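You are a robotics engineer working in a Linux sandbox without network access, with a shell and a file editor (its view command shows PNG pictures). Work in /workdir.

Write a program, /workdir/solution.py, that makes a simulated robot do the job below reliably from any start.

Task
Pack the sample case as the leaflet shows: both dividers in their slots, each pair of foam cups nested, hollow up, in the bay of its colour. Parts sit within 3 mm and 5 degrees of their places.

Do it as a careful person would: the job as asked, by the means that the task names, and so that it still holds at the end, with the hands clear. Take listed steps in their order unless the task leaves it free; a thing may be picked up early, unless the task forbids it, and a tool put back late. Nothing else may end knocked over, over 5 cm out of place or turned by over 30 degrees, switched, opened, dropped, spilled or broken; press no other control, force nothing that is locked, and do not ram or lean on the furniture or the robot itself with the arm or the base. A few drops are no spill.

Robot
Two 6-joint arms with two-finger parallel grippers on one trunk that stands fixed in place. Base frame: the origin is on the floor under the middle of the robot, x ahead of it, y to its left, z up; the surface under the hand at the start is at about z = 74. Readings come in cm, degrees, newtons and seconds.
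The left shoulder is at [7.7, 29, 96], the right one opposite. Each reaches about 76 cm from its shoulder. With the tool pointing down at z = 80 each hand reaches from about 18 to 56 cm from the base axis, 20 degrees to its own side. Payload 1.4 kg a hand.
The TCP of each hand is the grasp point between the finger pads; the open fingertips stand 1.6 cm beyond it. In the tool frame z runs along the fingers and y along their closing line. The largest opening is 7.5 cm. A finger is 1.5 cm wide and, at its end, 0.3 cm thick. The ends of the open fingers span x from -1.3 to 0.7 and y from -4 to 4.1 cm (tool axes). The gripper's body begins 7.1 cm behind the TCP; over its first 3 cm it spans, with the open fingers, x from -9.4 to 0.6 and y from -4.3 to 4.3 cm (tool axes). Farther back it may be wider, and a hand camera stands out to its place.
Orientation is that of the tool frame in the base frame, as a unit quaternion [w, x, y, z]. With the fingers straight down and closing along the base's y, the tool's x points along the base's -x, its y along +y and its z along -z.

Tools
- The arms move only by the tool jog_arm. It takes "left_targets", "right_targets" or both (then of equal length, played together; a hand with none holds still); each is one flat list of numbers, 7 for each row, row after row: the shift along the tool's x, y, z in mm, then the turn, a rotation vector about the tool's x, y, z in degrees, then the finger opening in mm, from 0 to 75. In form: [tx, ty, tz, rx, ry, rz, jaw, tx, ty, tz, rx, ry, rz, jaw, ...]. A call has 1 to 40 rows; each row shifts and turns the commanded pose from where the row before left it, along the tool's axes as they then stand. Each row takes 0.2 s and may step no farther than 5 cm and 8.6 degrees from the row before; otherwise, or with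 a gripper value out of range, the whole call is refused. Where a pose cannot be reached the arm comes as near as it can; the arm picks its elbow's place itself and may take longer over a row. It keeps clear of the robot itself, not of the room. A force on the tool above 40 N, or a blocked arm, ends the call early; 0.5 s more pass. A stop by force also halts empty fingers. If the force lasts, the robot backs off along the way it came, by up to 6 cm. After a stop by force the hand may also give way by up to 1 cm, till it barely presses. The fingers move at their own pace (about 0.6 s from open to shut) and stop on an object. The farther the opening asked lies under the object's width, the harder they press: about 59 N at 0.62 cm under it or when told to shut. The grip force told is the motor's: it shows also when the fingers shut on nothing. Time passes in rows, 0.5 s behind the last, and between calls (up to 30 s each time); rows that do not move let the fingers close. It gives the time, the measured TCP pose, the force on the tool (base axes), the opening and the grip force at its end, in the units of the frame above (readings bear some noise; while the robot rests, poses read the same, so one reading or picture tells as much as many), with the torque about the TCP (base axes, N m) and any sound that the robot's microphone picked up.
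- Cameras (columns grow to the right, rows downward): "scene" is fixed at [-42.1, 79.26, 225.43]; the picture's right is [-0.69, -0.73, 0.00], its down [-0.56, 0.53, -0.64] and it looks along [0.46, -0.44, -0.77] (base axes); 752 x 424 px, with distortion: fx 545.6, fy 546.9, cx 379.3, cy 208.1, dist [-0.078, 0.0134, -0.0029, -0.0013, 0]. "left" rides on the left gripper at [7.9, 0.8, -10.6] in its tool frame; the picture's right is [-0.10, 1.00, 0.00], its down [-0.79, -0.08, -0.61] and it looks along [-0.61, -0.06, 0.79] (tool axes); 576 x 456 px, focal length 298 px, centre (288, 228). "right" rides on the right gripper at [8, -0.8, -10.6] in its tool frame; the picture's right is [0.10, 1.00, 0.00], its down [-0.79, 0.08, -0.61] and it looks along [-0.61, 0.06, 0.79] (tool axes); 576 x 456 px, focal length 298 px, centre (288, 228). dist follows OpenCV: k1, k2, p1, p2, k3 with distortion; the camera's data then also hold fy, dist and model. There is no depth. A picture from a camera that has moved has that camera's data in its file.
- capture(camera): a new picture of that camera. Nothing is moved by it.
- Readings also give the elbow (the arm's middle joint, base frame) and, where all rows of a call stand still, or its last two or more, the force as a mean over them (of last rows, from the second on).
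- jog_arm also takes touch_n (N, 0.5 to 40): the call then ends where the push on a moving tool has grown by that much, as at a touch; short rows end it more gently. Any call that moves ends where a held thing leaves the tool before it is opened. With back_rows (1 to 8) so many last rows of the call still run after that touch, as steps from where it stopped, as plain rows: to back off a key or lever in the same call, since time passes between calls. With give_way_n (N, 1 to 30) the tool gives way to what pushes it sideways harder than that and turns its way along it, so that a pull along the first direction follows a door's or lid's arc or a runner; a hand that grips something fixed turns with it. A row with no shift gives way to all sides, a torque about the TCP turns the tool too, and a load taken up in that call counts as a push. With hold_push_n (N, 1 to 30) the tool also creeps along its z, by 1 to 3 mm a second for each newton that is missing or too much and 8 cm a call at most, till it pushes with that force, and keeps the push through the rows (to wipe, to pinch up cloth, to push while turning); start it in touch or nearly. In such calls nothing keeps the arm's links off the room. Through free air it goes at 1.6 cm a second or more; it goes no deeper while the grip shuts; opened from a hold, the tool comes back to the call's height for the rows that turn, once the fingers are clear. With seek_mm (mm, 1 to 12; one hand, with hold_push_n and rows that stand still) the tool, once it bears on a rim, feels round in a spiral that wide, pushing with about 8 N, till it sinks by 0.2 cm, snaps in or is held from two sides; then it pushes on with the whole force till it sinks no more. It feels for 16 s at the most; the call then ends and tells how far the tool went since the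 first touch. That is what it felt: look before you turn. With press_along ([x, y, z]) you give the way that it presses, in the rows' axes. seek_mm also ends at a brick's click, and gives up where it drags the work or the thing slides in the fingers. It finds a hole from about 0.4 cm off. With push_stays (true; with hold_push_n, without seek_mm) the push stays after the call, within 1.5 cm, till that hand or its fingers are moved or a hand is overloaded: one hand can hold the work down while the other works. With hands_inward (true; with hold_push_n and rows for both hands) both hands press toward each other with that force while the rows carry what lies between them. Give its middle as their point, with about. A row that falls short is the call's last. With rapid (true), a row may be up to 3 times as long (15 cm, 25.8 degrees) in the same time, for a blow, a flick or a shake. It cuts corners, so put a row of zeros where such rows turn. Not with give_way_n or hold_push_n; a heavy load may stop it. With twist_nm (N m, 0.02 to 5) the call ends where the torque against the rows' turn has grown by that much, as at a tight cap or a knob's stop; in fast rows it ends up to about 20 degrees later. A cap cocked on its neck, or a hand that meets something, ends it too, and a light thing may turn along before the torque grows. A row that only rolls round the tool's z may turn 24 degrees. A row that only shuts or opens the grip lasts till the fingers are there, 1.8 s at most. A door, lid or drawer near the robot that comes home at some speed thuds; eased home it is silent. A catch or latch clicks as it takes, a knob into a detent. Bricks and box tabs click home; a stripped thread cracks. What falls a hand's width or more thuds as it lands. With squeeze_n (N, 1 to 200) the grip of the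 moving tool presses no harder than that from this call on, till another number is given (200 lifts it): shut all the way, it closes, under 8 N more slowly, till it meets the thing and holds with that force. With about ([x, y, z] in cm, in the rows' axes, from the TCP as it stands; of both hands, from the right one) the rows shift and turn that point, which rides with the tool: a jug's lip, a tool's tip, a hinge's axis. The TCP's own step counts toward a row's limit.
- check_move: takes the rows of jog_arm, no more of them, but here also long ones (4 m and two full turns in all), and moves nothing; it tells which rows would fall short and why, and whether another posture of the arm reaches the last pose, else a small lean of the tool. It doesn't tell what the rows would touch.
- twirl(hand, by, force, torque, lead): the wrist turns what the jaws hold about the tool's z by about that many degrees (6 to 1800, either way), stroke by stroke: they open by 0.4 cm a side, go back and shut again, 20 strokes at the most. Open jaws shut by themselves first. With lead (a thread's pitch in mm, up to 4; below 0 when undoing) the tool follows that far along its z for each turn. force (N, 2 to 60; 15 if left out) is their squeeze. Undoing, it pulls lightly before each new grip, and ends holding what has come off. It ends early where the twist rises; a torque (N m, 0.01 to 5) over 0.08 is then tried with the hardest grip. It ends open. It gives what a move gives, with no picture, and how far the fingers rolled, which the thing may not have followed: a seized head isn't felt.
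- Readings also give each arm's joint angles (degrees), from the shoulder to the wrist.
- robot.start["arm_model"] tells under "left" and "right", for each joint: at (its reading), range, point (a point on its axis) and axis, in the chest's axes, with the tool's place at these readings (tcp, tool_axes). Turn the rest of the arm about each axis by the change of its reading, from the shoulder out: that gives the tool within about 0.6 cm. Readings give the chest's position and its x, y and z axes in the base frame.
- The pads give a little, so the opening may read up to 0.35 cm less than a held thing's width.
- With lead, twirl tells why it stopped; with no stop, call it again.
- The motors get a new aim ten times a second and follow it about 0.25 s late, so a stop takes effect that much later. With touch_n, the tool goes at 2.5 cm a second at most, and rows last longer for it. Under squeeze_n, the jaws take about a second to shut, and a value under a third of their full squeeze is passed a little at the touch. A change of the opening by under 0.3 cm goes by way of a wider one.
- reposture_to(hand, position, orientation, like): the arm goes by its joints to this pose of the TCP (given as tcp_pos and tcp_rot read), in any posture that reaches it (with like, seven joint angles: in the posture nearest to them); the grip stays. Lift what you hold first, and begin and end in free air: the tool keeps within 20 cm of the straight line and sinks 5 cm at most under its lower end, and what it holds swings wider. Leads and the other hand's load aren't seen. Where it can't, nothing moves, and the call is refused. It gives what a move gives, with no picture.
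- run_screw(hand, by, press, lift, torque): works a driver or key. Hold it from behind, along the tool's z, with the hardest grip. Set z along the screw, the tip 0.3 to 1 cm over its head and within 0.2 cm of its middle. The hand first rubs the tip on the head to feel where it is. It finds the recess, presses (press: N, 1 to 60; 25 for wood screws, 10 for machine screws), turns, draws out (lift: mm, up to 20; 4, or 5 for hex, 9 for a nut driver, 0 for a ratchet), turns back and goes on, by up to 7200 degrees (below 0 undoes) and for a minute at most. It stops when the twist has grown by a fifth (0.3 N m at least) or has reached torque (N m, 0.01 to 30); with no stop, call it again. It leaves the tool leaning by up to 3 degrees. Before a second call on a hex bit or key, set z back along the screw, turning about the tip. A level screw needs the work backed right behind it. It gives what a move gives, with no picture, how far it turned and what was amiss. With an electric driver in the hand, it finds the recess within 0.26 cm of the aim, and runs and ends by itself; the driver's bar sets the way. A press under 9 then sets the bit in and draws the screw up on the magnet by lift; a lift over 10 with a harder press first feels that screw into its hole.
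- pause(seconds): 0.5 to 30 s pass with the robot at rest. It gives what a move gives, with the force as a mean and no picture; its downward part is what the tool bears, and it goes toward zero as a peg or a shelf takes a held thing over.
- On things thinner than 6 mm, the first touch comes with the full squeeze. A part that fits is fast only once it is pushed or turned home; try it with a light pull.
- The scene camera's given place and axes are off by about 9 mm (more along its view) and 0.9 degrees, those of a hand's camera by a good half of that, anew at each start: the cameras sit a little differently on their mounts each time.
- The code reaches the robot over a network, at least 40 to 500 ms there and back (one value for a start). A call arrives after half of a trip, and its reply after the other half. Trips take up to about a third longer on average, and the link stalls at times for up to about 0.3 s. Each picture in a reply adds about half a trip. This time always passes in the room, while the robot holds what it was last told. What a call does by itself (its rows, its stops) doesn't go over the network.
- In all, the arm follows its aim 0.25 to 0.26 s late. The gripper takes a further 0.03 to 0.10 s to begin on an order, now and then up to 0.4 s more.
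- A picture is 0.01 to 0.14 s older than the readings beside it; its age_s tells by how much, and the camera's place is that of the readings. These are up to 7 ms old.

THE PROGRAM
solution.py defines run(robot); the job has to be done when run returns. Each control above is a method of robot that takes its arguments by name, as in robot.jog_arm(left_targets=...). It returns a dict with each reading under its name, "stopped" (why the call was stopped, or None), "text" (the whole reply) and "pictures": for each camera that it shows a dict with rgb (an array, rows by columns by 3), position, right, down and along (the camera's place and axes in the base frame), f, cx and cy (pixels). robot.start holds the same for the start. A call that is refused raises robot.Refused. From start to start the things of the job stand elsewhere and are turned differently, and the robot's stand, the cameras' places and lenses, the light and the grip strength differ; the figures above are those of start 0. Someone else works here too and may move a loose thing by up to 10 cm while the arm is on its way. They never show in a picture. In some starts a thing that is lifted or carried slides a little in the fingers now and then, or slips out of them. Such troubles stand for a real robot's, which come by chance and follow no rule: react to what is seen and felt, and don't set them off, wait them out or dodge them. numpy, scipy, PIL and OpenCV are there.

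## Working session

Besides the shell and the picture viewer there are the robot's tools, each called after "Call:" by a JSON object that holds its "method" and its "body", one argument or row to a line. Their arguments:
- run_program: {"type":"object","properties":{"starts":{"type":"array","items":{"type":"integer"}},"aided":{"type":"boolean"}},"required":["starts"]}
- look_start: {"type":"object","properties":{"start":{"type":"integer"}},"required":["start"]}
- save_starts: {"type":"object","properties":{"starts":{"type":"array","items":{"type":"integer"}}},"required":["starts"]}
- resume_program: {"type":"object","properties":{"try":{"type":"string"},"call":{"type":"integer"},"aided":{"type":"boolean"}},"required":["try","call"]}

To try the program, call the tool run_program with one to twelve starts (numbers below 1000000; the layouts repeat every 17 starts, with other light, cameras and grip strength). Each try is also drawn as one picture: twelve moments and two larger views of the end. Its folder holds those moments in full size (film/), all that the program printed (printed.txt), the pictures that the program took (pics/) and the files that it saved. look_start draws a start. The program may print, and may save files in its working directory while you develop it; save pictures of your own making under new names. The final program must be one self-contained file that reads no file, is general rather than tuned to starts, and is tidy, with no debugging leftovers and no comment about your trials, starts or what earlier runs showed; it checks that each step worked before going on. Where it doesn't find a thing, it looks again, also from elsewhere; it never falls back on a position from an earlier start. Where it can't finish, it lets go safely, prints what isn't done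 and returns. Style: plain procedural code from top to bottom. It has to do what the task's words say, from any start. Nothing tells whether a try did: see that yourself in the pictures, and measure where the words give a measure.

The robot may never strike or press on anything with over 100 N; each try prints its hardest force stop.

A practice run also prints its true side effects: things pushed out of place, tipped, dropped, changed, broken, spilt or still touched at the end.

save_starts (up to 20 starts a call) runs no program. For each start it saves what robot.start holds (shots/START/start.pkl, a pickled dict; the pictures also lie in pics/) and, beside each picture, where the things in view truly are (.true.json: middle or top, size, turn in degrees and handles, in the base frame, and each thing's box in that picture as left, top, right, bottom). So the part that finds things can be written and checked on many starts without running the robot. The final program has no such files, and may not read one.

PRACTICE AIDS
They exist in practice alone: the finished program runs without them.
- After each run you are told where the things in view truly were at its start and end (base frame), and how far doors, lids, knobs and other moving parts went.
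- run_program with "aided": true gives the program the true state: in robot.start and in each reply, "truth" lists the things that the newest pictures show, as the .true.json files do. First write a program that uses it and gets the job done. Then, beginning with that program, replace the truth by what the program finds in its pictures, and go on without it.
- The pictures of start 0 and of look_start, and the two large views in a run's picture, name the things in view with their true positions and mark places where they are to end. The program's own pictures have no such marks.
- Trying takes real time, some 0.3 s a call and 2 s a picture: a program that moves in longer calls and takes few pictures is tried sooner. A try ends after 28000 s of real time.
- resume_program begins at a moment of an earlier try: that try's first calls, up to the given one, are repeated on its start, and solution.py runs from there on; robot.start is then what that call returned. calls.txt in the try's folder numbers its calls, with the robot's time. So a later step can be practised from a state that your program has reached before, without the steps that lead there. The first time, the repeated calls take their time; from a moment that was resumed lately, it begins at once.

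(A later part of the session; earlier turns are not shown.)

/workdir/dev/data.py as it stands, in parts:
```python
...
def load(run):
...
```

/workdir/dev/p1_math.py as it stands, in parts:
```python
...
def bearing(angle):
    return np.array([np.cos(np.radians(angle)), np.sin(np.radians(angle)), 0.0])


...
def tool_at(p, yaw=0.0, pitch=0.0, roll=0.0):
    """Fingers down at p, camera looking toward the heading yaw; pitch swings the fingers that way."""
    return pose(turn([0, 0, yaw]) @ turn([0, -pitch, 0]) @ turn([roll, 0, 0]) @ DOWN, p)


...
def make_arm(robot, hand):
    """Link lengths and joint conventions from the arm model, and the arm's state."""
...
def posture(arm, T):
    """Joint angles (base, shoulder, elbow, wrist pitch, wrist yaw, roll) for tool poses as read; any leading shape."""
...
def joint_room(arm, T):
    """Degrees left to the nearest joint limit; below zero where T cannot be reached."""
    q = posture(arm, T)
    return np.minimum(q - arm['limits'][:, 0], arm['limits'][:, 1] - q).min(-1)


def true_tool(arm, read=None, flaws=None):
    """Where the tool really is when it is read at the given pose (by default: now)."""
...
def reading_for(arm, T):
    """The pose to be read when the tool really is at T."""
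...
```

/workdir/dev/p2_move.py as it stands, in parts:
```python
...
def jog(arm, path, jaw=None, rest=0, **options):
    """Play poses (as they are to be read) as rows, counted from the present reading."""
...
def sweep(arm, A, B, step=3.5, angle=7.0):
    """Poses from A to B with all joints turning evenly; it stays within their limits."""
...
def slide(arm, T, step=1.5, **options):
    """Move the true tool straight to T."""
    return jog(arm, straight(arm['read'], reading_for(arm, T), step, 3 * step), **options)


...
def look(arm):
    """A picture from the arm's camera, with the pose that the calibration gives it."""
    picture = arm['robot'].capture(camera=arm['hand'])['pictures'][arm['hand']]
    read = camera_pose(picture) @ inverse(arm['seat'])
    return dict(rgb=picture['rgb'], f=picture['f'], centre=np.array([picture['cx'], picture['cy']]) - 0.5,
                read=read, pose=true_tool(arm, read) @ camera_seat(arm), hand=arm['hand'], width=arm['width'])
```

```bash
cd /workdir; cat dev/p2_move.py; cat dev/p3_shapes.py; cat dev/p4_see.py
```

```text
# ---------------------------------------------------------------- moving

def note(arm, reply):
    hand = arm['hand']
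    arm.update(read=read_pose(reply, hand), width=reply[hand + '_gripper_width'], reply=reply,
               force=np.array(reply[hand + '_contact_force']))
    return reply


def jog(arm, path, jaw=None, rest=0, **options):
    """Play poses (as they are to be read) as rows, counted from the present reading."""
    if jaw is not None:
        arm['jaw'] = float(jaw)
    rows = []
    before = arm['read']
    for T in path:
        step = inverse(before) @ T
        rows.append([*(10 * step[:3, 3]), *turn_of(step), arm['jaw']])
        before = T
    rows += [[0.0] * 6 + [arm['jaw']]] * rest
    for k in range(0, len(rows), 40):
        targets = [float(v) for row in rows[k:k + 40] for v in row]
        reply = note(arm, arm['robot'].jog_arm(**{arm['hand'] + '_targets': targets}, **options))
        if reply['stopped']:
            break
    return reply


def straight(A, B, step=3.0, angle=6.0):
    """Poses along the straight way from A to B, B included."""
    d = offset(B, A)
    n = int(np.ceil(max(np.linalg.norm(d[:3]) / step, np.linalg.norm(d[3:]) / angle, 1)))
    return [nudged(A, d * k / n) for k in range(1, n + 1)]


def sweep(arm, A, B, step=3.5, angle=7.0):
    """Poses from A to B with all joints turning evenly; it stays within their limits."""
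    qa, qb = posture(arm, A), posture(arm, B)
    fine = [skeleton(arm, qa + (qb - qa) * t)[0] for t in np.linspace(0, 1, 9)]
    d = np.array([offset(b, a) for a, b in zip(fine, fine[1:])])
    need = 8 * max(np.linalg.norm(d[:, :3], axis=1).max() / step, np.linalg.norm(d[:, 3:], axis=1).max() / angle)
    speed = np.ones(int(np.ceil(need)) + 1)
    speed[[0, -1]] = 0.5
    return [skeleton(arm, qa + (qb - qa) * t)[0] for t in np.cumsum(speed) / speed.sum()]


def slide(arm, T, step=1.5, **options):
    """Move the true tool straight to T."""
    return jog(arm, straight(arm['read'], reading_for(arm, T), step, 3 * step), **options)


def settle(arm, T, within=0.06, tries=5):
    """Work against the joints' friction until the true tool rests at T."""
    goal = reading_for(arm, T)
    for _ in range(tries):
        miss = offset(goal, arm['read'])
        if np.linalg.norm(miss[:3]) < within and np.linalg.norm(miss[3:]) < 7 * within:
            return True
        jog(arm, straight(arm['read'], nudged(arm['read'], 0.9 * miss), 1.0, 3.0), rest=1)
    return False


def set_jaw(arm, opening, **options):
    return jog(arm, [], jaw=opening, rest=3, **options)


def look(arm):
    """A picture from the arm's camera, with the pose that the calibration gives it."""
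    picture = arm['robot'].capture(camera=arm['hand'])['pictures'][arm['hand']]
    read = camera_pose(picture) @ inverse(arm['seat'])
    return dict(rgb=picture['rgb'], f=picture['f'], centre=np.array([picture['cx'], picture['cy']]) - 0.5,
                read=read, pose=true_tool(arm, read) @ camera_seat(arm), hand=arm['hand'], width=arm['width'])


# ---------------------------------------------------------------- shapes
# The world frame sits on the board under the middle of the case, x pointing away from the robot. Lengths are in cm.

CASE_OUT, CASE_IN, CASE_TOP, FLOOR = 11.8, 11.4, 5.0, 0.42
BAY, CARD, DISC, DISC_SHIFT = 5.8, 4.51, 3.07, 1.09
PLATE = np.array([11.25, 0.15, 2.2])
CUP_OUTSIDE = np.array([[1.0, 0.0], [2.75, 0.75], [4.1, 1.95], [5.0, 3.38], [4.67, 3.6]])
CUP_INSIDE = np.array([[0.0, 0.4], [0.9, 0.4], [2.55, 1.1], [3.8, 2.2], [4.67, 3.6]])
STRIPE = 0.45
WALLS = [(pose(turn([0, 0, 90 * k])) @ pose(p=[11.6, 0, 2.5]), np.array([0.2, CASE_OUT, 2.5])) for k in range(4)]
# Sections of a finger: z, its two edges in x, its inner and outer face beyond the jaw's opening.
FINGER = np.array([[1.5, -0.35, 0.62, 0.0, 0.2], [-1.3, -3.2, 0.62, 0.1, 0.65], [-3.5, -5.8, 0.62, 0.2, 1.6],
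                   [-4.7, -9.7, 0.62, 0.25, 2.15], [-6.0, -9.9, 0.62, 0.3, 2.4]])


def ring(radius, z, count):
    a = np.arange(count) * 2 * np.pi / count
    return np.c_[radius * np.cos(a), radius * np.sin(a), np.full(count, z)]


def corners(half):
    return np.array([[x, y, z] for x in (-1, 1) for y in (-1, 1) for z in (-1, 1)]) * half


def edge(a, b, side, step=0.5):
    """Samples of a straight edge as rows of point, direction, and the way to its bright or inner side."""
    a, b = np.asarray(a, float), np.asarray(b, float)
    n = max(1, int(np.linalg.norm(b - a) / step))
    t = (np.arange(n)[:, None] + 0.5) / n
    return np.c_[a + t * (b - a), np.tile(unit(b - a), (n, 1)), np.tile(side, (n, 1))]


def moved_edges(T, edges):
    R = T[:3, :3]
    return np.c_[apply(T, edges[:, :3]), edges[:, 3:6] @ R.T, edges[:, 6:9] @ R.T]


def fourfold(edges):
    return np.vstack([moved_edges(pose(turn([0, 0, 90 * k])), edges) for k in range(4)])


def floor_edges():
    card = fourfold(edge([CARD, -4.2, 0], [CARD, 4.2, 0], [-1, 0, 0]))
    out = ring(1, 0, 32)
    disc = np.c_[DISC * out + [DISC_SHIFT, 0, 0], np.cross(UP, out), out]
    return np.vstack([moved_edges(pose(p=[x, y, FLOOR + 0.04]), np.vstack([card, disc]))
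                      for x in (-BAY, BAY) for y in (-BAY, BAY)])


FLOOR_EDGES = floor_edges()
RIM_EDGES = fourfold(np.vstack([edge([CASE_OUT, -11.3, CASE_TOP], [CASE_OUT, 11.3, CASE_TOP], [-1, 0, 0]),
                                edge([CASE_IN, -11, CASE_TOP], [CASE_IN, 11, CASE_TOP], [1, 0, 0])]))
CUP_HULL = np.vstack([ring(r, z, int(8 * r) * 2) for r, z in CUP_OUTSIDE])


def finger_section(z, width, side):
    """The four corners of a finger's cross-section at tool height z."""
    x0, x1, inner, outer = [np.interp(-z, -FINGER[:, 0], FINGER[:, k]) for k in range(1, 5)]
    return np.array([[x, side * (width / 2 + y), z] for x in (x0, x1) for y in (inner, outer)])


# ---------------------------------------------------------------- fitting shapes to pictures

GREY = np.ones(3) / 3
COLOUR_AXES = np.array([GREY, [1.0, -1.0, 0.0], [0.4, 0.4, -0.8]])


def project(view, points):
    c = apply(inverse(view['pose']), points)
    return c[..., :2] / np.maximum(c[..., 2:], 0.5) * view['f'] + view['centre']


def sample(image, uv):
    flat = np.asarray(uv, np.float32).reshape(-1, uv.shape[-2], 2)
    values = cv2.remap(image, flat[..., 0], flat[..., 1], cv2.INTER_LINEAR, borderMode=cv2.BORDER_REPLICATE)
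    return values.reshape(uv.shape[:-1] + image.shape[2:])


def prepare(view, seat):
    """Add the smoothed picture and the mask of the pixels that the hand itself leaves free."""
    view['image'] = cv2.GaussianBlur(view['rgb'].astype(np.float32), (0, 0), 0.7)
    own = dict(view, pose=seat)
    pieces = [np.vstack([finger_section(z, view['width'], side) for z in pair])
              for side in (-1, 1) for pair in zip(FINGER[:-1, 0], FINGER[1:, 0])]
    pieces.append(corners([5.3, 4.6, 2.3]) + [-4.6, 0, -8])
    mask = np.zeros(view['rgb'].shape[:2], np.uint8)
    for piece in pieces:
        cv2.fillConvexPoly(mask, cv2.convexHull(np.round(project(own, piece)).astype(np.int32)), 1)
    mask[[0, -1]] = mask[:, [0, -1]] = 1
    view['free'] = (1 - cv2.dilate(mask, np.ones((7, 7), np.uint8))).astype(np.float32)
    return view


def hidden(points, eye, boxes=(), cups=()):
    """Which points lie behind a box (pose, half size) or a cup (pose), seen from the eye."""
    out = np.zeros(len(points), bool)
    for T, half in boxes:
        a = apply(inverse(T), points)
        d = apply(inverse(T), eye) - a + 1e-9
        t = (np.array([-1, 1])[:, None, None] * (half - 0.03) - a) / d
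        near, far = t.min(0).max(1), t.max(0).min(1)
        out |= (near < far) & (far > 0) & (near < 1)
    for T in cups:
        a = apply(inverse(T), points)
        d = apply(inverse(T), eye) - a + 1e-9
        for radius, z in CUP_OUTSIDE[1:4]:
            t = (z - a[:, 2]) / d[:, 2]
            out |= (t > 0) & (t < 1) & (np.linalg.norm(a[:, :2] + t[:, None] * d[:, :2], axis=1) < radius + 0.2)
    return out


def in_sight(view, points):
    ahead = (points - view['pose'][:3, 3]) @ view['pose'][:3, 2] > 2
    return ahead & (sample(view['free'], project(view, points)) > 0.9)


def edges_in_picture(view, edges):
    """Pixel, direction and normal (toward the marked side) of each edge sample."""
    uv = project(view, edges[:, :3])
    along = unit(project(view, edges[:, :3] + 0.01 * edges[:, 3:6]) - uv + 1e-12)
    normal = np.c_[-along[:, 1], along[:, 0]]
    flip = ((project(view, edges[:, :3] + 0.01 * edges[:, 6:9]) - uv) * normal).sum(1) < 0
    normal[flip] *= -1
    return uv, along, normal


def tone(rgb):
    """Brightness (logarithmic) and two tints, scaled so that shading counts little."""
    c = rgb @ COLOUR_AXES.T
    return np.concatenate([0.5 * np.log(c[..., :1] + 20), 1.5 * c[..., 1:] / (c[..., :1] + 30)], axis=-1)


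def match_edges(view, edges, reach, key=None, inside=None):
    """The picture's edge next to each sample: a rise of the colour mix `key` toward the marked side, or else any
    change of colour, the more readily where the marked side has the tone `inside`."""
    uv, along, normal = edges_in_picture(view, edges)
    s = np.arange(-reach - 2, reach + 2.01, 0.5)
    line = uv[:, None] + s[:, None] * normal[:, None]
    profile = sum(sample(view['image'], line + k * along[:, None]) for k in (-1.2, 0, 1.2)) / 3
    slope = (profile[:, 2:] - profile[:, :-2]) / (profile.mean((1, 2))[:, None, None] + 20)
    slope = np.linalg.norm(slope @ COLOUR_AXES.T, axis=2) if key is None else slope @ key
    before, here, after = slope[:, 2:-4], slope[:, 3:-3], slope[:, 4:-2]
    s = s[4:-4]
    score = np.sqrt(np.clip(here, 0, 0.1)) * ((here >= after) & (here > before) & (here > 0.012))
    score = score * np.exp(-(s / reach) ** 2)
    if inside is not None:
        score = score / (1 + ((tone(profile[:, 8:]) - inside) ** 2).sum(2) / 0.2 ** 2)
    k = score.argmax(1)
    i = np.arange(len(k))
    a, b, c = before[i, k], here[i, k], after[i, k]
    shift = s[k] + 0.25 * (a - c) / np.minimum(a - 2 * b + c, -1e-6)
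    return uv + shift[:, None] * normal, normal, score[i, k] > 0


def fit_edges(T, expected, weight, views, outline, reaches):
    """Refine the pose T so that outline(T, view, reach), a list of (edges, key, inside), lies on the pictures' edges.
    `weight` ties it to the expected pose. Gives the pose, the share and count of samples met, and the information."""
    share, count, information = 0.0, 0, np.zeros((6, 6))
    for reach in reaches:
        slopes, misses, total = [], [], 0
        for view in views:
            for edges, key, inside in outline(T, view, reach):
                edges = edges[in_sight(view, edges[:, :3])] if len(edges) else edges
                if not len(edges):
                    continue
                total += len(edges)
                found, normal, good = match_edges(view, edges, reach, key, inside)
                points, found, normal = edges[good, :3], found[good], normal[good]
                c = apply(inverse(view['pose']), points)
                pull = np.c_[normal, -(normal * c[:, :2]).sum(1) / c[:, 2]] * view['f'] / c[:, 2:]
                pull = pull @ view['pose'][:3, :3].T
                slopes.append(np.c_[pull, np.radians(np.cross(points - T[:3, 3], pull))])
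                misses.append(((found - project(view, points)) * normal).sum(1))
        if sum(map(len, misses)) < 8:
            return T, 0.0, 0, information
        slopes, misses = np.vstack(slopes), np.concatenate(misses)
        tie, step = weight.T @ weight, np.zeros(6)
        for scale in np.array([0.5, 0.35, 0.25, 0.2, 0.2]) * max(reach, 2.5):
            trust = 1 / (1 + ((misses - slopes @ step) / scale) ** 2) / max(1, reach / 3) ** 2
            information = slopes.T @ (slopes * trust[:, None])
            step = np.linalg.solve(information + tie, slopes.T @ (trust * misses) + tie @ offset(expected, T))
        T = nudged(T, step)
        count = int((np.abs(misses - slopes @ step) < 0.8).sum())
        share = count / total
    return T, share, count, information


def loose(shift, angle):
    """Weight that lets a pose stray by about these cm and degrees (numbers or triples)."""
    return np.diag(1 / np.r_[np.broadcast_to(shift, 3), np.broadcast_to(angle, 3)])


def cup_edges(T, view):
    """A cup's outline and the borders of its stripe, as far as the cup itself lets them be seen."""
    eye = apply(inverse(T), view['pose'][:3, 3])
    uv = project(view, apply(T, CUP_HULL))
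    hull = CUP_HULL[cv2.convexHull(uv.astype(np.float32), returnPoints=False)[:, 0]]
    ahead = np.roll(hull, -1, 0) - hull
    long = np.linalg.norm(ahead, axis=1) > 0.9
    along = np.vstack([np.cross(UP, hull), ahead[long]])
    points = np.vstack([hull, hull[long] + ahead[long] / 2])
    outline = np.c_[points, unit(along), [0, 0, 2.3] - points]
    x = np.arange(-4.5, 4.6, 0.3)
    stripe = []
    for side in (-1, 1):
        points = np.c_[x, np.full(len(x), side * STRIPE), np.interp(np.hypot(x, STRIPE), *CUP_INSIDE.T)]
        through = points + (eye - points) * ((CUP_INSIDE[-1, 1] - points[:, 2]) / (eye[2] - points[:, 2]))[:, None]
        rows = np.c_[points, unit(np.gradient(points, axis=0)), np.tile([0, side, 0], (len(x), 1))]
        stripe.append(rows[(np.linalg.norm(through[:, :2], axis=1) < 4.55) & (eye[2] > 4)])
    return moved_edges(T, outline), moved_edges(T, np.vstack(stripe))
```

```bash
cd /workdir; cat dev/edge.py; cat dev/data.py; cat dev/mont.py; cat dev/x3.py; cat dev/t9.py
```

```text
from data import *
def prep(pic):
    return cv2.GaussianBlur(pic['rgb'].astype(np.float32), (0, 0), 0.7)
def sample(img, uv):
    uv = uv.astype(np.float32); sh = uv.shape[:-1]; uv = uv.reshape(-1, sh[-1], 2)
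    return cv2.remap(img, uv[..., 0], uv[..., 1], cv2.INTER_LINEAR, borderMode=cv2.BORDER_REPLICATE).reshape(*sh, -1)
def line(a, b, side, step=0.5):
    a, b = np.array(a, float), np.array(b, float); n = max(2, int(np.linalg.norm(b - a) / step))
    t = (np.arange(n) + .5)[:, None] / n
    return np.c_[a + t * (b - a), np.tile(unit(b - a), (n, 1)), np.tile(side, (n, 1))]
G0 = dict(wall=0.3, floor=0.3, mid=5.825, card=4.6, disc=3.1, dx=1.1, outer=11.8, top=5.0, midy=5.825, cardy=4.6)
def case_edges(g):
    E = []; kinds = []
    def add(e, k): E.append(e); kinds.extend([k] * len(e))
    for k in range(4):
        R = rotvec([0, 0, 90 * k]); rot = lambda e: (e.reshape(-1, 3, 3) @ R.T).reshape(-1, 9)
        o, i = g['outer'], g['outer'] - g['wall']
        add(rot(line([o, -11.3, g['top']], [o, 11.3, g['top']], [-1, 0, 0])), 0)
        add(rot(line([i, -11.3, g['top']], [i, 11.3, g['top']], [1, 0, 0])), 1)
        for s in (-1, 1):
            add(rot(line([i, s * 1.5, g['floor']], [i, s * 10.5, g['floor']], [-1, 0, 0], 1)), 4)
    for sx in (-1, 1):
        for sy in (-1, 1):
            c = np.array([sx * g['mid'], sy * g['midy'], g['floor']])
            for k in range(4):
                R = rotvec([0, 0, 90 * k]); a = g['card'] if k % 2 == 0 else g['cardy']
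                add(line(c + R @ [a, -4.2, 0], c + R @ [a, 4.2, 0], R @ [-1, 0, 0]), 2)
            a = np.arange(32) * np.pi / 16; r = np.c_[np.cos(a), np.sin(a), 0 * a]
            add(np.c_[c + [g['dx'], 0, 0] + g['disc'] * r, np.cross([0, 0, 1], r), r], 3)
    return np.vstack(E), np.array(kinds)
def hidden_by_walls(P, eye):
    t = (5.0 - P[:, 2]) / (eye[2] - P[:, 2])
    X = P + t[:, None] * (eye - P)
    return (P[:, 2] < 4.9) & (np.abs(X[:, :2]).max(1) > 11.3)
def hand_mask(pic, w):
    return None
def frame(K, pic, E):
    uv = proj(K, pic, E[:, :3]); t = proj(K, pic, E[:, :3] + .01 * E[:, 3:6]) - uv
    t /= np.linalg.norm(t, axis=1)[:, None]; n = np.c_[-t[:, 1], t[:, 0]]
    n *= np.where(((proj(K, pic, E[:, :3] + .01 * E[:, 6:9]) - uv) * n).sum(1) < 0, -1, 1)[:, None]
    ok = ((E[:, :3] - K[:3, 3]) @ K[:3, 2] > 2) & (uv > 3).all(1) & (uv < np.array(pic['rgb'].shape[1::-1]) - 4).all(1)
    return uv, t, n, ok
def search(img, uv, t, n, reach):
    s = np.arange(-reach - 1, reach + 1.01, .5)
    pr = sum(sample(img, (uv + k * t)[:, None] + s[None, :, None] * n[:, None]) for k in (-1.2, 0, 1.2)).mean(2) / 3
    d = (pr[:, 2:] - pr[:, :-2]) / (pr[:, 1:-1].mean(1, keepdims=True) + 20); s = s[1:-1]
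    peak = (d[:, 1:-1] >= d[:, 2:]) & (d[:, 1:-1] > d[:, :-2])
    sc = np.minimum(d[:, 1:-1], .08) * peak * np.exp(-.5 * (s[1:-1] / reach) ** 2 * 2)
    k = sc.argmax(1) + 1; r = np.arange(len(k)); a, b, c = d[r, k - 1], d[r, k], d[r, k + 1]
    off = s[k] + .25 * (a - c) / np.minimum(a - 2 * b + c, -1e-6)
    return uv + off[:, None] * n, (sc.max(1) > .012)
def nudge(K, x): return pose(rotvec(x[:3]) @ K[:3, :3], K[:3, 3] + x[3:6])
def free(d, uv):
    u, v = uv.T; w = d['w']; 
    cx = 297 if d['hand'] == 'left' else 279
    half = 12 + w * 10.5 + (v - 190) * (0.55 + 0.04 * w)
    inner = w * 9.5 - 12
    return (v < 185) | ((v < 340) & ((np.abs(u - cx) > half + 8) | (np.abs(u - cx) < inner)))
def fit_case(d, K0, g=G0, reaches=(10, 7, 5, 3, 2, 2)):
    pic = d['pic']; img = d.setdefault('img', prep(pic)); E, kind = case_edges(g); K = K0
    for reach in reaches:
        uv, t, n, ok = frame(K, pic, E); ok &= ~hidden_by_walls(E[:, :3], K[:3, 3]) & free(d, uv)
        idx = np.where(ok)[0]
        if len(idx) < 20: return K, 0, None
        m, good = search(img, uv[idx], t[idx], n[idx], reach); idx2, m = idx[good], m[good]
        f = lambda x: ((proj(nudge(K, x), pic, E[idx2, :3]) - m) * n[idx2]).sum(1)
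        s = least_squares(f, np.zeros(6), loss='cauchy', f_scale=reach / 5, max_nfev=8); K = nudge(K, s.x)
    return K, (np.abs(s.fun) < .7).sum() / max(len(idx), 150), (idx2, m, n[idx2], s.fun)
def coarse(d, K0, g=G0, span=9):
    pic = d['pic']; L = np.log(prep(pic).mean(2) + 20); L = cv2.GaussianBlur(L, (0, 0), 3)
    gr = np.dstack([cv2.Sobel(L, -1, 1, 0), cv2.Sobel(L, -1, 0, 1)]) / 8
    gr /= np.linalg.norm(gr, axis=2, keepdims=True) + .01
    V, U = np.mgrid[:456, :576]; gr *= free(d, np.c_[U.ravel(), V.ravel()]).reshape(456, 576, 1)
    E, kind = case_edges(g); E = E[(kind == 2) | (kind == 3) | (kind == 0)][::2]
    E = E[~hidden_by_walls(E[:, :3], K0[:3, 3])]
    uv, t, n, ok = frame(K0, pic, E)
    a = np.arange(-span, span + .1, 1.0); W = np.array(np.meshgrid(a, a, a[::2])).reshape(3, -1).T
    Rs = Rot.from_rotvec(np.radians(W)).as_matrix()
    c = ((E[:, :3] - K0[:3, 3]) @ K0[:3, :3]) @ Rs
    uv = (c[..., :2] / np.maximum(c[..., 2:], 1) * pic['f'] + [287.5, 227.5]).astype(np.float32)
    sc = (cv2.remap(gr, uv[..., 0], uv[..., 1], cv2.INTER_LINEAR) * n).sum((1, 2))
    out = []
    for k in range(4):
        i = sc.argmax(); out.append(pose(K0[:3, :3] @ Rs[i], K0[:3, 3])); sc[np.abs(W - W[i]).max(1) < 2.1] = -1e9
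    return out
from base import *
np.set_printoptions(precision=3, suppress=True, linewidth=170)
def load(run):
    d=pickle.load(open(f'/workdir/runs/{run}/log.pkl','rb')); out=[]; last=d['start']
    for e in d['log']:
        if e['kind']=='go': last=e['r']
        elif e['kind']=='cap':
            h=e['hand']
            if h=='scene': continue
            out.append(dict(hand=h,pic=e['r']['pictures'][h],r=last,truth=e['r'].get('truth'),q=np.array(last[h+'_joint angles']),T=tool_pose(last,h),w=last[h+'_gripper_width']))
    return d['start'],out
def proj(K,pic,P):
    c=(np.asarray(P,float)-K[:3,3])@K[:3,:3]
    return c[...,:2]/c[...,2:]*pic['f']+[pic['cx']-.5,pic['cy']-.5]
import sys, cv2, numpy as np
def mont(ims, out, cols=3, scale=1.0, labels=None):
    r=[]
    for i,im in enumerate(ims):
        if isinstance(im,str): 
            lab=im.split('/')[-1]; im=cv2.imread(im)
        else: lab=labels[i] if labels else str(i)
        im=cv2.resize(im,None,fx=scale,fy=scale,interpolation=cv2.INTER_CUBIC if scale>=1 else cv2.INTER_AREA)
        cv2.putText(im,lab,(5,15),0,.5,(0,255,255),1); r.append(im)
    h=max(i.shape[0] for i in r); w=max(i.shape[1] for i in r)
    r=[cv2.copyMakeBorder(i,0,h-i.shape[0],0,w-i.shape[1],0) for i in r]
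    while len(r)%cols: r.append(np.zeros_like(r[0]))
    cv2.imwrite(out,np.vstack([np.hstack(r[k:k+cols]) for k in range(0,len(r),cols)]))
if __name__=='__main__':
    mont(sys.argv[4:],sys.argv[1],int(sys.argv[2]),float(sys.argv[3]))

import pickle
np.set_printoptions(precision=2, suppress=True, linewidth=170)
def run(robot):
    L, R = make_arm(robot, 'left'), make_arm(robot, 'right')
    L['flaws'] = np.array([0.146, 0.536, 0.021, -4.547, -1.268, 0.385, -1.996, 0.375, 0.254, 0.108, -0.743, 0.354, 0.74, 0.916, -0.234, -0.447, -0.775, 0.009, 0.004])
    R['flaws'] = np.array([-0.468, 0.751, -0.174, 1.647, 1.913, 3.458, 0.648, 0.025, 0.144, -0.179, -0.462, 0.467, 0.808, -0.28, -0.016, 0.047, 0.223, -0.14, -0.197])
    V = []; f = open('out.txt', 'w')
    def go(a, T, jaw=None):
        r = reading_for(a, T)
        if joint_room(a, r) < 2: print('unreach', a['hand'], T[:3, 3], posture(a, r)); return
        rep = jog(a, sweep(a, a['read'], r), jaw=jaw)
        print(a['hand'], T[:3, 3], offset(true_tool(a), T), rep['stopped'], file=f)
        for k in range(4):
            ok = settle(a, T, 0.04, 1)
            if ok: break
            print('     ', offset(true_tool(a), T), file=f)
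    def see(a, tag):
        v = look(a); v.update(tag=tag, L=true_tool(L), R=true_tool(R), wl=L['width'], wr=R['width']); V.append(v)
    go(L, tool_at([36, 22, 92], -90, 20))
    go(L, tool_at([38, 11, 92], -90, 45))
    for yaw, jaw in ((0, 20), (45, 20), (90, 20), (90, 75), (135, 20), (-45, 20), (-85, 20)):
        go(R, tool_at([38, -3, 84], yaw), jaw); see(L, 'finger'); see(R, 'own')
    go(R, tool_at([30, -25, 95], 0), 75)
    go(L, tool_at([34, 25, 92], -30, 10))
    # cup from above and aside
    go(L, tool_at([37, 29, 86], 0, -15)); see(L, 'cup')
    go(L, tool_at([36, 29, 83], 0, -5)); see(L, 'cup')
    go(L, tool_at([36, 29, 88], 0, 0))
    c = np.array([31.8, 28.8, 78.4])
    # grasp at the rim
    az = 90; out = bearing(az); lean = 30
    z = -np.cos(np.radians(lean)) * UP - np.sin(np.radians(lean)) * out
    x = np.array([-1., 0, 0]); Rg = np.array([x, np.cross(z, x), z]).T
    G = pose(Rg, c + 4.85 * out - 0.2 * z)
    go(L, G @ pose(p=[0, 0, -5]), 25); see(L, 'pre')
    slide(L, G); settle(L, G); see(L, 'at'); see(R, 'at')
    r = set_jaw(L, 0, squeeze_n=10); print('grip', L['width'], r['left_grasp_force']); see(L, 'shut')
    slide(L, shifted(G, [0, 0, 8])); see(L, 'lift'); print(L['width'])
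    go(R, tool_at([33, -8, 92], 90, 45))
    for dz, yaw in ((14, 0), (11, 0), (11, -80), (8, -80)):
        go(L, pose(turn([0, 0, yaw]) @ Rg, np.array([33, 8, 78 + dz]) + turn([0, 0, yaw]) @ [0, 5, 0])); see(R, 'held'); see(L, 'held')
    go(L, shifted(G, [0, 0, 8])); slide(L, G); settle(L, G); set_jaw(L, 20); slide(L, G @ pose(p=[0, 0, -5])); see(L, 'left')
    pickle.dump(V, open('views.pkl', 'wb'))
from t8 import *
import types
g,ALL=pickle.load(open('../tmp/calib.pkl','rb'))
ARMS={}
for s in (4,16):
  robot=types.SimpleNamespace(start=pickle.load(open(f'../shots/{s}/start.pkl','rb')))
  for h in HANDS:
    arm=make_arm(robot,h)
    D=[d for d in ALL if d['run']==f'004_start{s}' and d['hand']==h]
    arm['fixes']=[(camera_pose(d['pic'])@inverse(arm['seat']),shifted(d['K'],d['c']),np.diag(1/POSE_SCATTER)) for d in D]
    calibrate(arm); calibrate(arm); ARMS[s,h]=(arm,D)
if __name__=='__main__':
  ims=[]
  for (s,h),(arm,D) in ARMS.items():
    for w in (7.5,2.0,0):
        I=[d['pic']['rgb'] for d in D if abs(d['w']-w)<.2]
        v=dict(rgb=np.percentile(I,75,axis=0),f=297.8,centre=np.array([287.5,227.5]),pose=camera_seat(arm))
        if (w==7.5 and s==4) or (w<7 and s==16): ims.append(rect(v,pose(np.array([[0,1,0],[0,0,-1],[-1,0,0]]).T,[.62,0,0]),(-7,7) if w>7 else (-3.5,3.5),(-2.5,6),0.02))
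  cv2.imwrite('../tmp/m.png',np.vstack([np.hstack([ims[0],ims[2],ims[3]]),np.hstack([ims[1],ims[4],ims[5]])]))
```

View /workdir/start0/pics/000_scene.png

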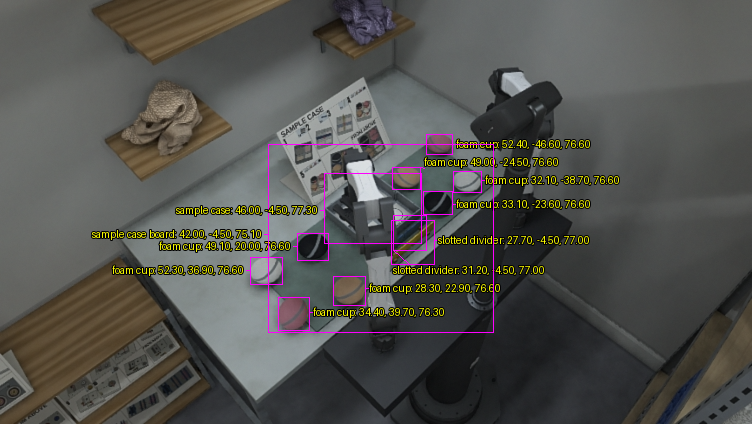

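```bash
cd /workdir; cat dev/base.py; cat dev/t8.py; cat dev/e2.py; ls runs/004_start4 runs/004_start4/pics | head -40; cat shots/0/pics/000_scene.true.json | head -c 2500
```

```text
import numpy as np, cv2, pickle, time
from scipy.spatial.transform import Rotation as Rot
from scipy.optimize import least_squares

DOWN = np.diag([-1.0, 1.0, -1.0])
def rotvec(v): return Rot.from_rotvec(np.radians(v)).as_matrix()
def logrot(R): return np.degrees(Rot.from_matrix(R).as_rotvec())
def quat(q): return Rot.from_quat([q[1], q[2], q[3], q[0]]).as_matrix()
def pose(R, p):
    T = np.eye(4); T[:3, :3] = R; T[:3, 3] = p
    return T
def inv(T):
    return pose(T[:3, :3].T, -T[:3, :3].T @ T[:3, 3])
def tool_pose(r, hand): return pose(quat(r[hand + '_tcp_rot']), r[hand + '_tcp_pos'])
def cam_pose(p):
    R = np.array([p['right'], p['down'], p['along']], float).T
    u, _, vt = np.linalg.svd(R)
    return pose(u @ vt, p['position'])
def fk(model, q, chest=np.array([0, 0, 96.0]), links=False):
    T = np.eye(4); Ts = []
    for i in range(7):
        a = np.array(model['axis'][i]); n = np.linalg.norm(a)
        if n > 0.5:
            R = rotvec(a / n * (q[i] - model['at'][i])); p = np.array(model['point'][i])
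            T = T @ pose(R, p - R @ p)
        Ts.append(T.copy())
    R = np.array(model['tool_axes']).T
    u, _, vt = np.linalg.svd(R)
    E = T @ pose(u @ vt, model['tcp']); E[:3, 3] += chest
    return (E, Ts) if links else E
J = [0, 1, 3, 4, 5, 6]
def ik(model, T, q0):
    rng = np.array(model['range'])[J]
    def f(x):
        q = np.zeros(7); q[J] = x
        E = fk(model, q)
        return np.r_[E[:3, 3] - T[:3, 3], 0.3 * logrot(E[:3, :3] @ T[:3, :3].T)]
    x0 = np.clip(np.array(q0)[J], rng[:, 0] + .1, rng[:, 1] - .1)
    s = least_squares(f, x0, bounds=(rng[:, 0], rng[:, 1]), max_nfev=40)
    q = np.zeros(7); q[J] = s.x
    return q, np.linalg.norm(s.fun)

def unit(v):
    v = np.asarray(v, float); return v / np.linalg.norm(v)
def wrap(a, half=180.0): return (a + half) % (2 * half) - half
def arm_geometry(model, chest=np.array([0, 0, 96.0])):
    P = np.array(model['point'], float) + chest; A = np.array(model['axis'], float); q = np.array(model['at'])
    side = unit(A[1] * [1, 1, 0]); out = np.cross(side, [0, 0, 1.0])
    ang = lambda v: np.degrees(np.arctan2(v @ out, v[2]))
    u, _, vt = np.linalg.svd(np.array(model['tool_axes']).T); R = u @ vt
    s = np.linalg.lstsq(np.c_[A[5], -A[6]], P[6] - P[5], rcond=None)[0]
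    W = P[5] + s[0] * A[5]
    up, fore, link = P[3] - P[1], P[4] - P[3], W - P[4]
    g = dict(base=np.array([P[0, 0], P[0, 1], P[1, 2]]), r0=(P[1] - P[0]) @ out, l1=np.linalg.norm(up), l2=np.linalg.norm(fore), l3=np.linalg.norm(link),
             w=R.T @ (W - np.array(model['tcp']) - chest), range=np.array(model['range'])[J])
    g['sign'] = np.array([np.sign(A[0, 2]), 1, 1, 1, np.sign(A[5] @ np.cross(unit(link), side)), -np.sign(A[6] @ R[:, 2])])
    g['zero'] = np.zeros(6)
    g['zero'] = q[J] - ika(g, pose(R, np.array(model['tcp']) + chest))
    return g
def ika(g, T):
    R = T[:3, :3]; W = T[:3, 3] + R @ g['w'] - g['base']
    a0 = np.arctan2(W[1], W[0]); c, s = np.cos(a0), np.sin(a0)
    out = np.array([c, s, 0]); side = np.array([-s, c, 0]); z = R[:, 2]
    phi = np.arctan2(z @ out, z[2]) % (2 * np.pi)
    link = out * np.sin(phi) + np.array([0, 0, np.cos(phi)])
    n = np.cross(link, side)
    a4 = np.arcsin(np.clip(z @ side, -1, 1))
    a5 = np.arctan2(R[:, 1] @ -n, R[:, 0] @ -n)
    r = np.hypot(W[0], W[1]) - g['r0'] - g['l3'] * np.sin(phi); h = W[2] - g['l3'] * np.cos(phi)
    ce = (r * r + h * h - g['l1'] ** 2 - g['l2'] ** 2) / (2 * g['l1'] * g['l2'])
    e = np.arccos(np.clip(ce, -1, 1))
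    a1 = np.arctan2(r, h) - np.arctan2(g['l2'] * np.sin(e), g['l1'] + g['l2'] * ce)
    raw = np.degrees([a0, a1, e, phi - a1 - e, a4, a5]) * g['sign'] + g['zero']
    return wrap(raw)
def margin(g, T):
    q = ika(g, T); lo = g['range'][:, 0].copy(); lo[2] = 20
    return min((q - lo).min(), (g['range'][:, 1] - q).min())
exec(open('p1_math.py').read())
import pickle
from mont import mont
np.set_printoptions(precision=2, suppress=True, linewidth=170)
V=pickle.load(open('../runs/005_start4/views.pkl','rb'))
def proj(v,P):
    c=apply(inverse(v['pose']),P); return c[...,:2]/c[...,2:]*v['f']+v['centre']
def rect(v,T,a,b,res=0.02):
    A,B=np.meshgrid(np.arange(a[0],a[1],res),np.arange(b[0],b[1],res))
    m=proj(v,apply(T,np.dstack([A,B,0*A]))).astype(np.float32)
    im=cv2.remap((255*(v['rgb'][...,::-1]/255.)**.6).astype(np.uint8),m[...,0],m[...,1],cv2.INTER_CUBIC)
    for k in range(int(np.ceil(a[0])),int(a[1])+1):
        for l in range(int(np.ceil(b[0])),int(b[1])+1):
            cv2.circle(im,(int((k-a[0])/res),int((l-b[0])/res)),3 if k==0 or l==0 else 1,(0,255,0),-1)
    return im
if __name__=='__main__':
    v=V[0]; a=rect(v,v['R']@pose(np.array([[1,0,0],[0,0,1],[0,-1,0]]).T,[0,1.1,0]),(-11,3),(-11,3))
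    ims=[a]
    for i in (21,23):
        v=V[i]; c=apply(v['L'],[0,-4.2,2.3]); d=unit((c-v['pose'][:3,3])*[1,1,0])
        print(c,v['pose'][:3,3])
        ims.append(rect(v,pose(np.array([np.cross(d,UP),-UP,d]).T,c),(-7,7),(-3,5)))
    cv2.imwrite('../tmp/m.png',np.hstack([cv2.copyMakeBorder(ims[0],0,100,0,0,0),np.vstack(ims[1:])]))

def path_ok(g, A, B):
    w = logrot(A[:3, :3].T @ B[:3, :3])
    return all(margin(g, pose(A[:3, :3] @ rotvec(w * t), A[:3, 3] * (1 - t) + B[:3, 3] * t)) > 2 for t in np.linspace(0.05, 1, 20))
def run(robot):
    b = Bot(robot)
    G = {h: arm_geometry(robot.start['arm_model'][h]) for h in ('left', 'right')}
    case = [t for t in robot.start['truth'] if t['name'] == 'sample case'][0]['centre']
    rng = np.random.default_rng(1)
    for hand, other, sg in (('left', 'right', -1), ('right', 'left', 1)):
        b.go(other, [tool([30, sg * 30, 97]), tool([24, sg * 45, 97], sg * 30)])
        b.go(hand, tool([33, -sg * 20, 95], 0, 5))
        n = 0
        C = inv(tool_pose(robot.start, hand)) @ cam_pose(robot.start['pictures'][hand])
        while n < 28:
            T = tool([case[0] + rng.uniform(-16, 8), case[1] + rng.uniform(-14, 14), rng.uniform(85, 98)], sg * rng.uniform(-50, 140), rng.uniform(-20, 30), rng.uniform(-30, 30))
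            K = T @ C
            pc = K[:3, :3].T @ (np.array([case[0], case[1], 75]) - K[:3, 3])
            u, v = pc[:2] / pc[2] * 298 + [288, 228]
            if not (150 < u < 430 and 70 < v < 230): continue
            if not path_ok(G[hand], b.cmd[hand], T): continue
            if abs(logrot(b.cmd[hand][:3, :3].T @ T[:3, :3])).max() > 100: continue
            n += 1
            b.go(hand, T, jaw=[75, 75, 40, 20, 10, 0, 75][n % 7], still=2)
            b.cap(hand)
            if n % 9 == 0:
                for k in range(2):
                    T2 = pose(rotvec(np.array([4, 4, 4]) * (2 * k - 1)) @ T[:3, :3], T[:3, 3] + np.array([2, 2, 1]) * (2 * k - 1))
                    if path_ok(G[hand], T, T2):
                        b.go(hand, [T2, T], still=2); b.cap(hand)
        b.go(hand, tool([33, -sg * 20, 95], 0, 5), jaw=75)
    b.save()
runs/004_start4:
calls.txt
film
film.png
log.pkl
pics
printed.txt
solution.py

runs/004_start4/pics:
000_left.json
000_left.png
000_right.json
000_right.png
000_scene.json
000_scene.png
005_left.json
005_left.png
007_left.json
007_left.png
009_left.json
009_left.png
012_left.json
012_left.png
014_left.json
014_left.png
017_left.json
017_left.png
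019_left.json
019_left.png
022_left.json
022_left.png
024_left.json
024_left.png
026_left.json
026_left.png
028_left.json
028_left.png
031_left.json
031_left.png
{"time_s": 0.0, "things": [{"name": "slotted divider", "centre": [31.2, -4.5, 77.0], "size": [22.5, 0.3, 4.4], "yaw": -90.0, "tilt": 0, "foot_top_z": [74.8, 79.2], "box": [393, 215, 426, 250]}, {"name": "slotted divider", "centre": [27.7, -4.5, 77.0], "size": [22.5, 0.3, 4.4], "yaw": -90.0, "tilt": 0, "foot_top_z": [74.8, 79.2], "box": [391, 220, 434, 264]}, {"name": "foam cup", "centre": [49.1, 20.0, 76.6], "size": [10.0, 10.0, 3.6], "yaw": 113.0, "tilt": 0, "foot_top_z": [74.8, 78.4], "box": [297, 233, 328, 260]}, {"name": "foam cup", "centre": [33.1, -23.6, 76.6], "size": [10.0, 10.0, 3.6], "yaw": 96.0, "tilt": 0, "foot_top_z": [74.8, 78.4], "box": [423, 191, 452, 214]}, {"name": "foam cup", "centre": [52.4, -46.6, 76.6], "size": [10.0, 10.0, 3.6], "yaw": -177.0, "tilt": 0, "foot_top_z": [74.8, 78.4], "box": [426, 134, 452, 154]}, {"name": "foam cup", "centre": [34.4, 39.7, 76.3], "size": [10.0, 10.0, 3.6], "yaw": 89.0, "tilt": 24, "foot_top_z": [72.5, 80.0], "box": [278, 297, 309, 330]}, {"name": "foam cup", "centre": [49.0, -24.5, 76.6], "size": [10.0, 10.0, 3.6], "yaw": 4.0, "tilt": 0, "foot_top_z": [74.8, 78.4], "box": [392, 167, 420, 189]}, {"name": "foam cup", "centre": [28.3, 22.9, 76.6], "size": [10.0, 10.0, 3.6], "yaw": -103.0, "tilt": 0, "foot_top_z": [74.8, 78.4], "box": [333, 276, 365, 305]}, {"name": "foam cup", "centre": [52.3, 36.9, 76.6], "size": [10.0, 10.0, 3.6], "yaw": -85.0, "tilt": 0, "foot_top_z": [74.8, 78.4], "box": [250, 257, 282, 284]}, {"name": "foam cup", "centre": [32.1, -38.7, 76.6], "size": [10.0, 10.0, 3.6], "yaw": -110.0, "tilt": 0, "foot_top_z": [74.8, 78.4], "box": [453, 171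, 481, 192]}, {"name": "sample case board", "centre": [42.0, -4.5, 75.1], "size": [86.0, 32.0, 2.2], "yaw": -90.0, "tilt": 0, "foot_top_z": [74.0, 76.2], "box": [268, 144, 493, 332]}, {"name": "sample case", "centre": [46.0, -4.5, 77.3], "size": [23.6, 23.6, 5.0], "yaw": -90.0, "tilt": 0, "foot_top_z": [74.8, 79.8], "box": [324, 173, 421, 243]}]}
```

```bash
cd /workdir; python3 dev/mont.py tmp/m.png 3 1.0 runs/004_start4/pics/000_left.png runs/004_start4/pics/000_right.png runs/004_start4/pics/005_left.png runs/004_start4/pics/012_left.png runs/004_start4/pics/017_left.png runs/004_start16/pics/017_left.png; python3 - <<'E'
import pickle,numpy as np
s=pickle.load(open('/workdir/shots/0/start.pkl','rb'))
print(s.keys())
for h in ('left','right'): print(s['arm_model'][h])
print({k:v for k,v in s['pictures']['scene'].items() if k!='rgb'})
print({k:v for k,v in s['pictures']['left'].items() if k!='rgb'})
E
```

```text
dict_keys(['stopped', 'text', 'time', 'left_tcp_pos', 'left_tcp_rot', 'left_contact_force', 'left_moment', 'left_gripper_width', 'left_grasp_force', 'left_joint angles', 'left_elbow', 'right_tcp_pos', 'right_tcp_rot', 'right_contact_force', 'right_moment', 'right_gripper_width', 'right_grasp_force', 'right_joint angles', 'right_elbow', 'chest position', 'chest axes', 'pictures', 'arm_model'])
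{'at': [31.57, 16.67, 0.0, 87.09, 76.13, 89.79, 31.38], 'range': [[-148.0, 173.0], [-88.0, 118.0], [0.0, 0.0], [2.0, 175.0], [-88.0, 88.0], [2.0, 178.0], [-118.0, 118.0]], 'point': [[6.0, 30.0, -4.09], [7.7, 28.95, 0.0], [7.7, 28.95, 0.0], [14.15, 24.99, 25.29], [35.65, 11.78, 25.29], [39.03, 9.71, 17.9], [35.66, 11.76, 14.36]], 'axis': [[0.0, 0.0, -1.0], [0.5235, 0.852, 0.0], [0.0, 0.0, 0.0], [0.5235, 0.852, 0.0], [0.5235, 0.852, 0.0], [0.852, -0.5235, 0.0021], [0.0002, 0.0042, 1.0]], 'slides': [False, False, False, False, False, False, False], 'tcp': [31.26, 11.72, 1.26], 'tool_axes': [[-1.0, 0.0033, 0.0002], [0.0033, 1.0, -0.0042], [-0.0002, -0.0042, -1.0]]}
{'at': [-37.36, 3.89, 0.0, 102.41, 73.46, 90.44, -37.03], 'range': [[-148.0, 173.0], [-88.0, 118.0], [0.0, 0.0], [2.0, 175.0], [-88.0, 88.0], [2.0, 178.0], [-118.0, 118.0]], 'point': [[6.0, -30.0, -4.09], [7.59, -31.21, 0.0], [7.59, -31.21, 0.0], [9.01, -32.3, 26.34], [29.04, -47.59, 25.22], [32.21, -50.01, 17.84], [29.06, -47.64, 14.29]], 'axis': [[0.0, 0.0, 1.0], [0.6068, 0.7949, 0.0], [0.0, 0.0, 0.0], [0.6068, 0.7949, 0.0], [0.6068, 0.7949, 0.0], [-0.7949, 0.6068, -0.0041], [-0.0014, -0.0086, -1.0]], 'slides': [False, False, False, False, False, False, False], 'tcp': [24.64, -47.73, 1.2], 'tool_axes': [[-1.0, 0.0057, 0.0013], [0.0057, 0.9999, -0.0086], [-0.0014, -0.0086, -1.0]]}
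{'position': array([-42.1 ,  79.26, 225.43]), 'right': array([-0.6877, -0.7259,  0.    ]), 'down': array([-0.5582,  0.5288, -0.6393]), 'along': array([ 0.4641, -0.4397, -0.7689]), 'f': 545.6, 'cx': 379.3, 'cy': 208.1, 'fy': 546.9, 'dist': array([-0.078 ,  0.0134, -0.0029, -0.0013,  0.    ]), 'model': 'radial', 'age_s': 0.05}
{'position': array([ 23.32,  12.54, 107.91]), 'right': array([ 0.101 ,  0.9948, -0.0047]), 'down': array([ 0.7875, -0.077 ,  0.6115]), 'along': array([ 0.608 , -0.0655, -0.7912]), 'f': 297.8, 'cx': 288.0, 'cy': 228.0, 'age_s': 0.046}
```

View /workdir/tmp/m.png

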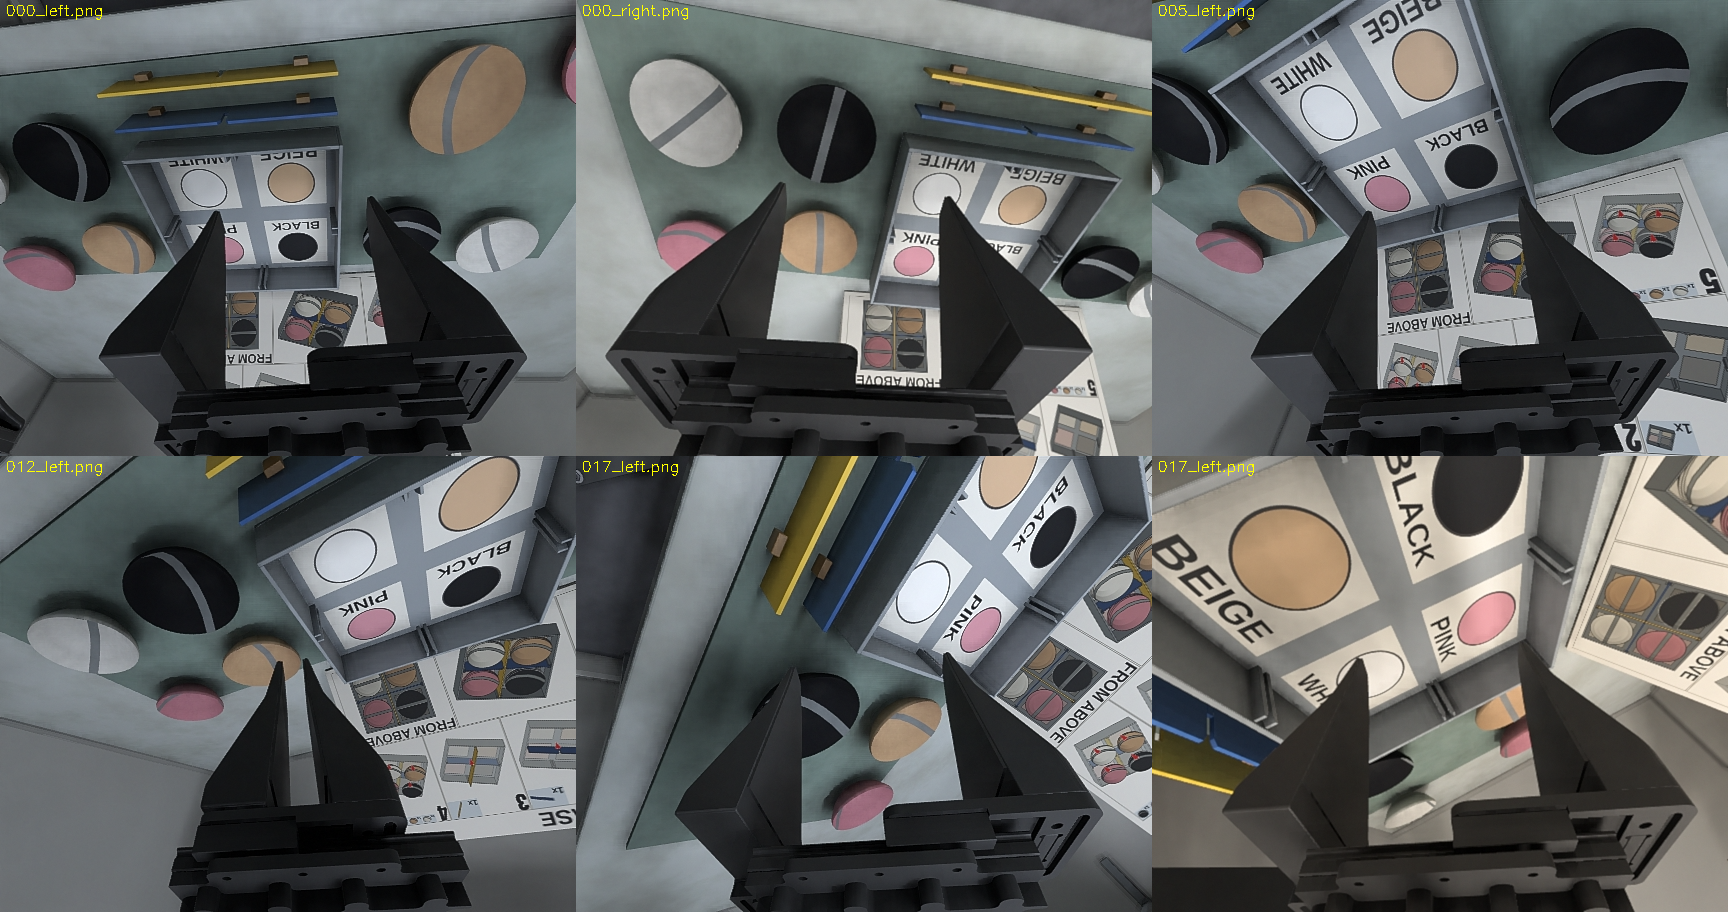

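```bash
cd /workdir/dev; cat > x4.py <<'E'

import pickle
np.set_printoptions(precision=2, suppress=True, linewidth=170)
def run(robot):
    L, R = make_arm(robot, 'left'), make_arm(robot, 'right')
    L['flaws'] = np.array([0.146, 0.536, 0.021, -4.547, -1.268, 0.385, -1.996, 0.375, 0.254, 0.108, -0.743, 0.354, 0.74, 0.916, -0.234, -0.447, -0.775, 0.009, 0.004])
    R['flaws'] = np.array([-0.468, 0.751, -0.174, 1.647, 1.913, 3.458, 0.648, 0.025, 0.144, -0.179, -0.462, 0.467, 0.808, -0.28, -0.016, 0.047, 0.223, -0.14, -0.197])
    V = []
    T = robot.start['truth']
    case = np.array([t for t in T if t['name'] == 'sample case'][0]['centre'])
    def go(a, T, jaw=None):
        r = reading_for(a, T)
        if joint_room(a, r) < 2: print('unreach', a['hand'], T[:3, 3], posture(a, r)); return False
        rep = jog(a, sweep(a, a['read'], r), jaw=jaw, rest=2); return True
    def see(a, tag):
        v = look(a); v.update(tag=tag, L=true_tool(L), R=true_tool(R), wl=L['width'], wr=R['width']); V.append(v)
    go(R, tool_at([26, -40, 95], 0), 75)
    go(L, tool_at([34, 25, 94], -30, 10), 0)
    c = np.array([31.8, 28.8, 77])
    for yaw, pitch, d, h in ((0, 0, -5, 9), (0, -15, -3, 7), (0, 30, 2, 7), (-50, 30, 2, 7), (-90, 40, 3, 7), (-90, 55, 3, 6), (-90, 0, -5, 8), (60, 20, 0, 7), (60, -10, -4, 8), (0, 50, 2, 7)):
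        if go(L, tool_at(c - d * bearing(yaw) + [0, 0, h] + 4 * bearing(yaw), yaw, pitch)): see(L, 'cup')
    go(L, tool_at([34, 25, 94], -30, 10))
    go(L, tool_at(case + [-4, 9, 12], 0, 0))
    go(L, tool_at(case + [-4, 9.5, 2.5], 0, 0))
    r = slide(L, tool_at(case + [-4, 12.5, 2.5], 0, 0), step=0.3, touch_n=15)
    print(r['stopped'], true_tool(L)[:3, 3] - case, L['force'])
    slide(L, tool_at(case + [-4, 9, 2.5], 0, 0))
    slide(L, tool_at(case + [-4, 9, 12], 0, 0))
    pickle.dump(V, open('views.pkl', 'wb'))
E
cat p1_math.py p2_move.py x4.py > ../solution.py
```

```text
(no output)
```

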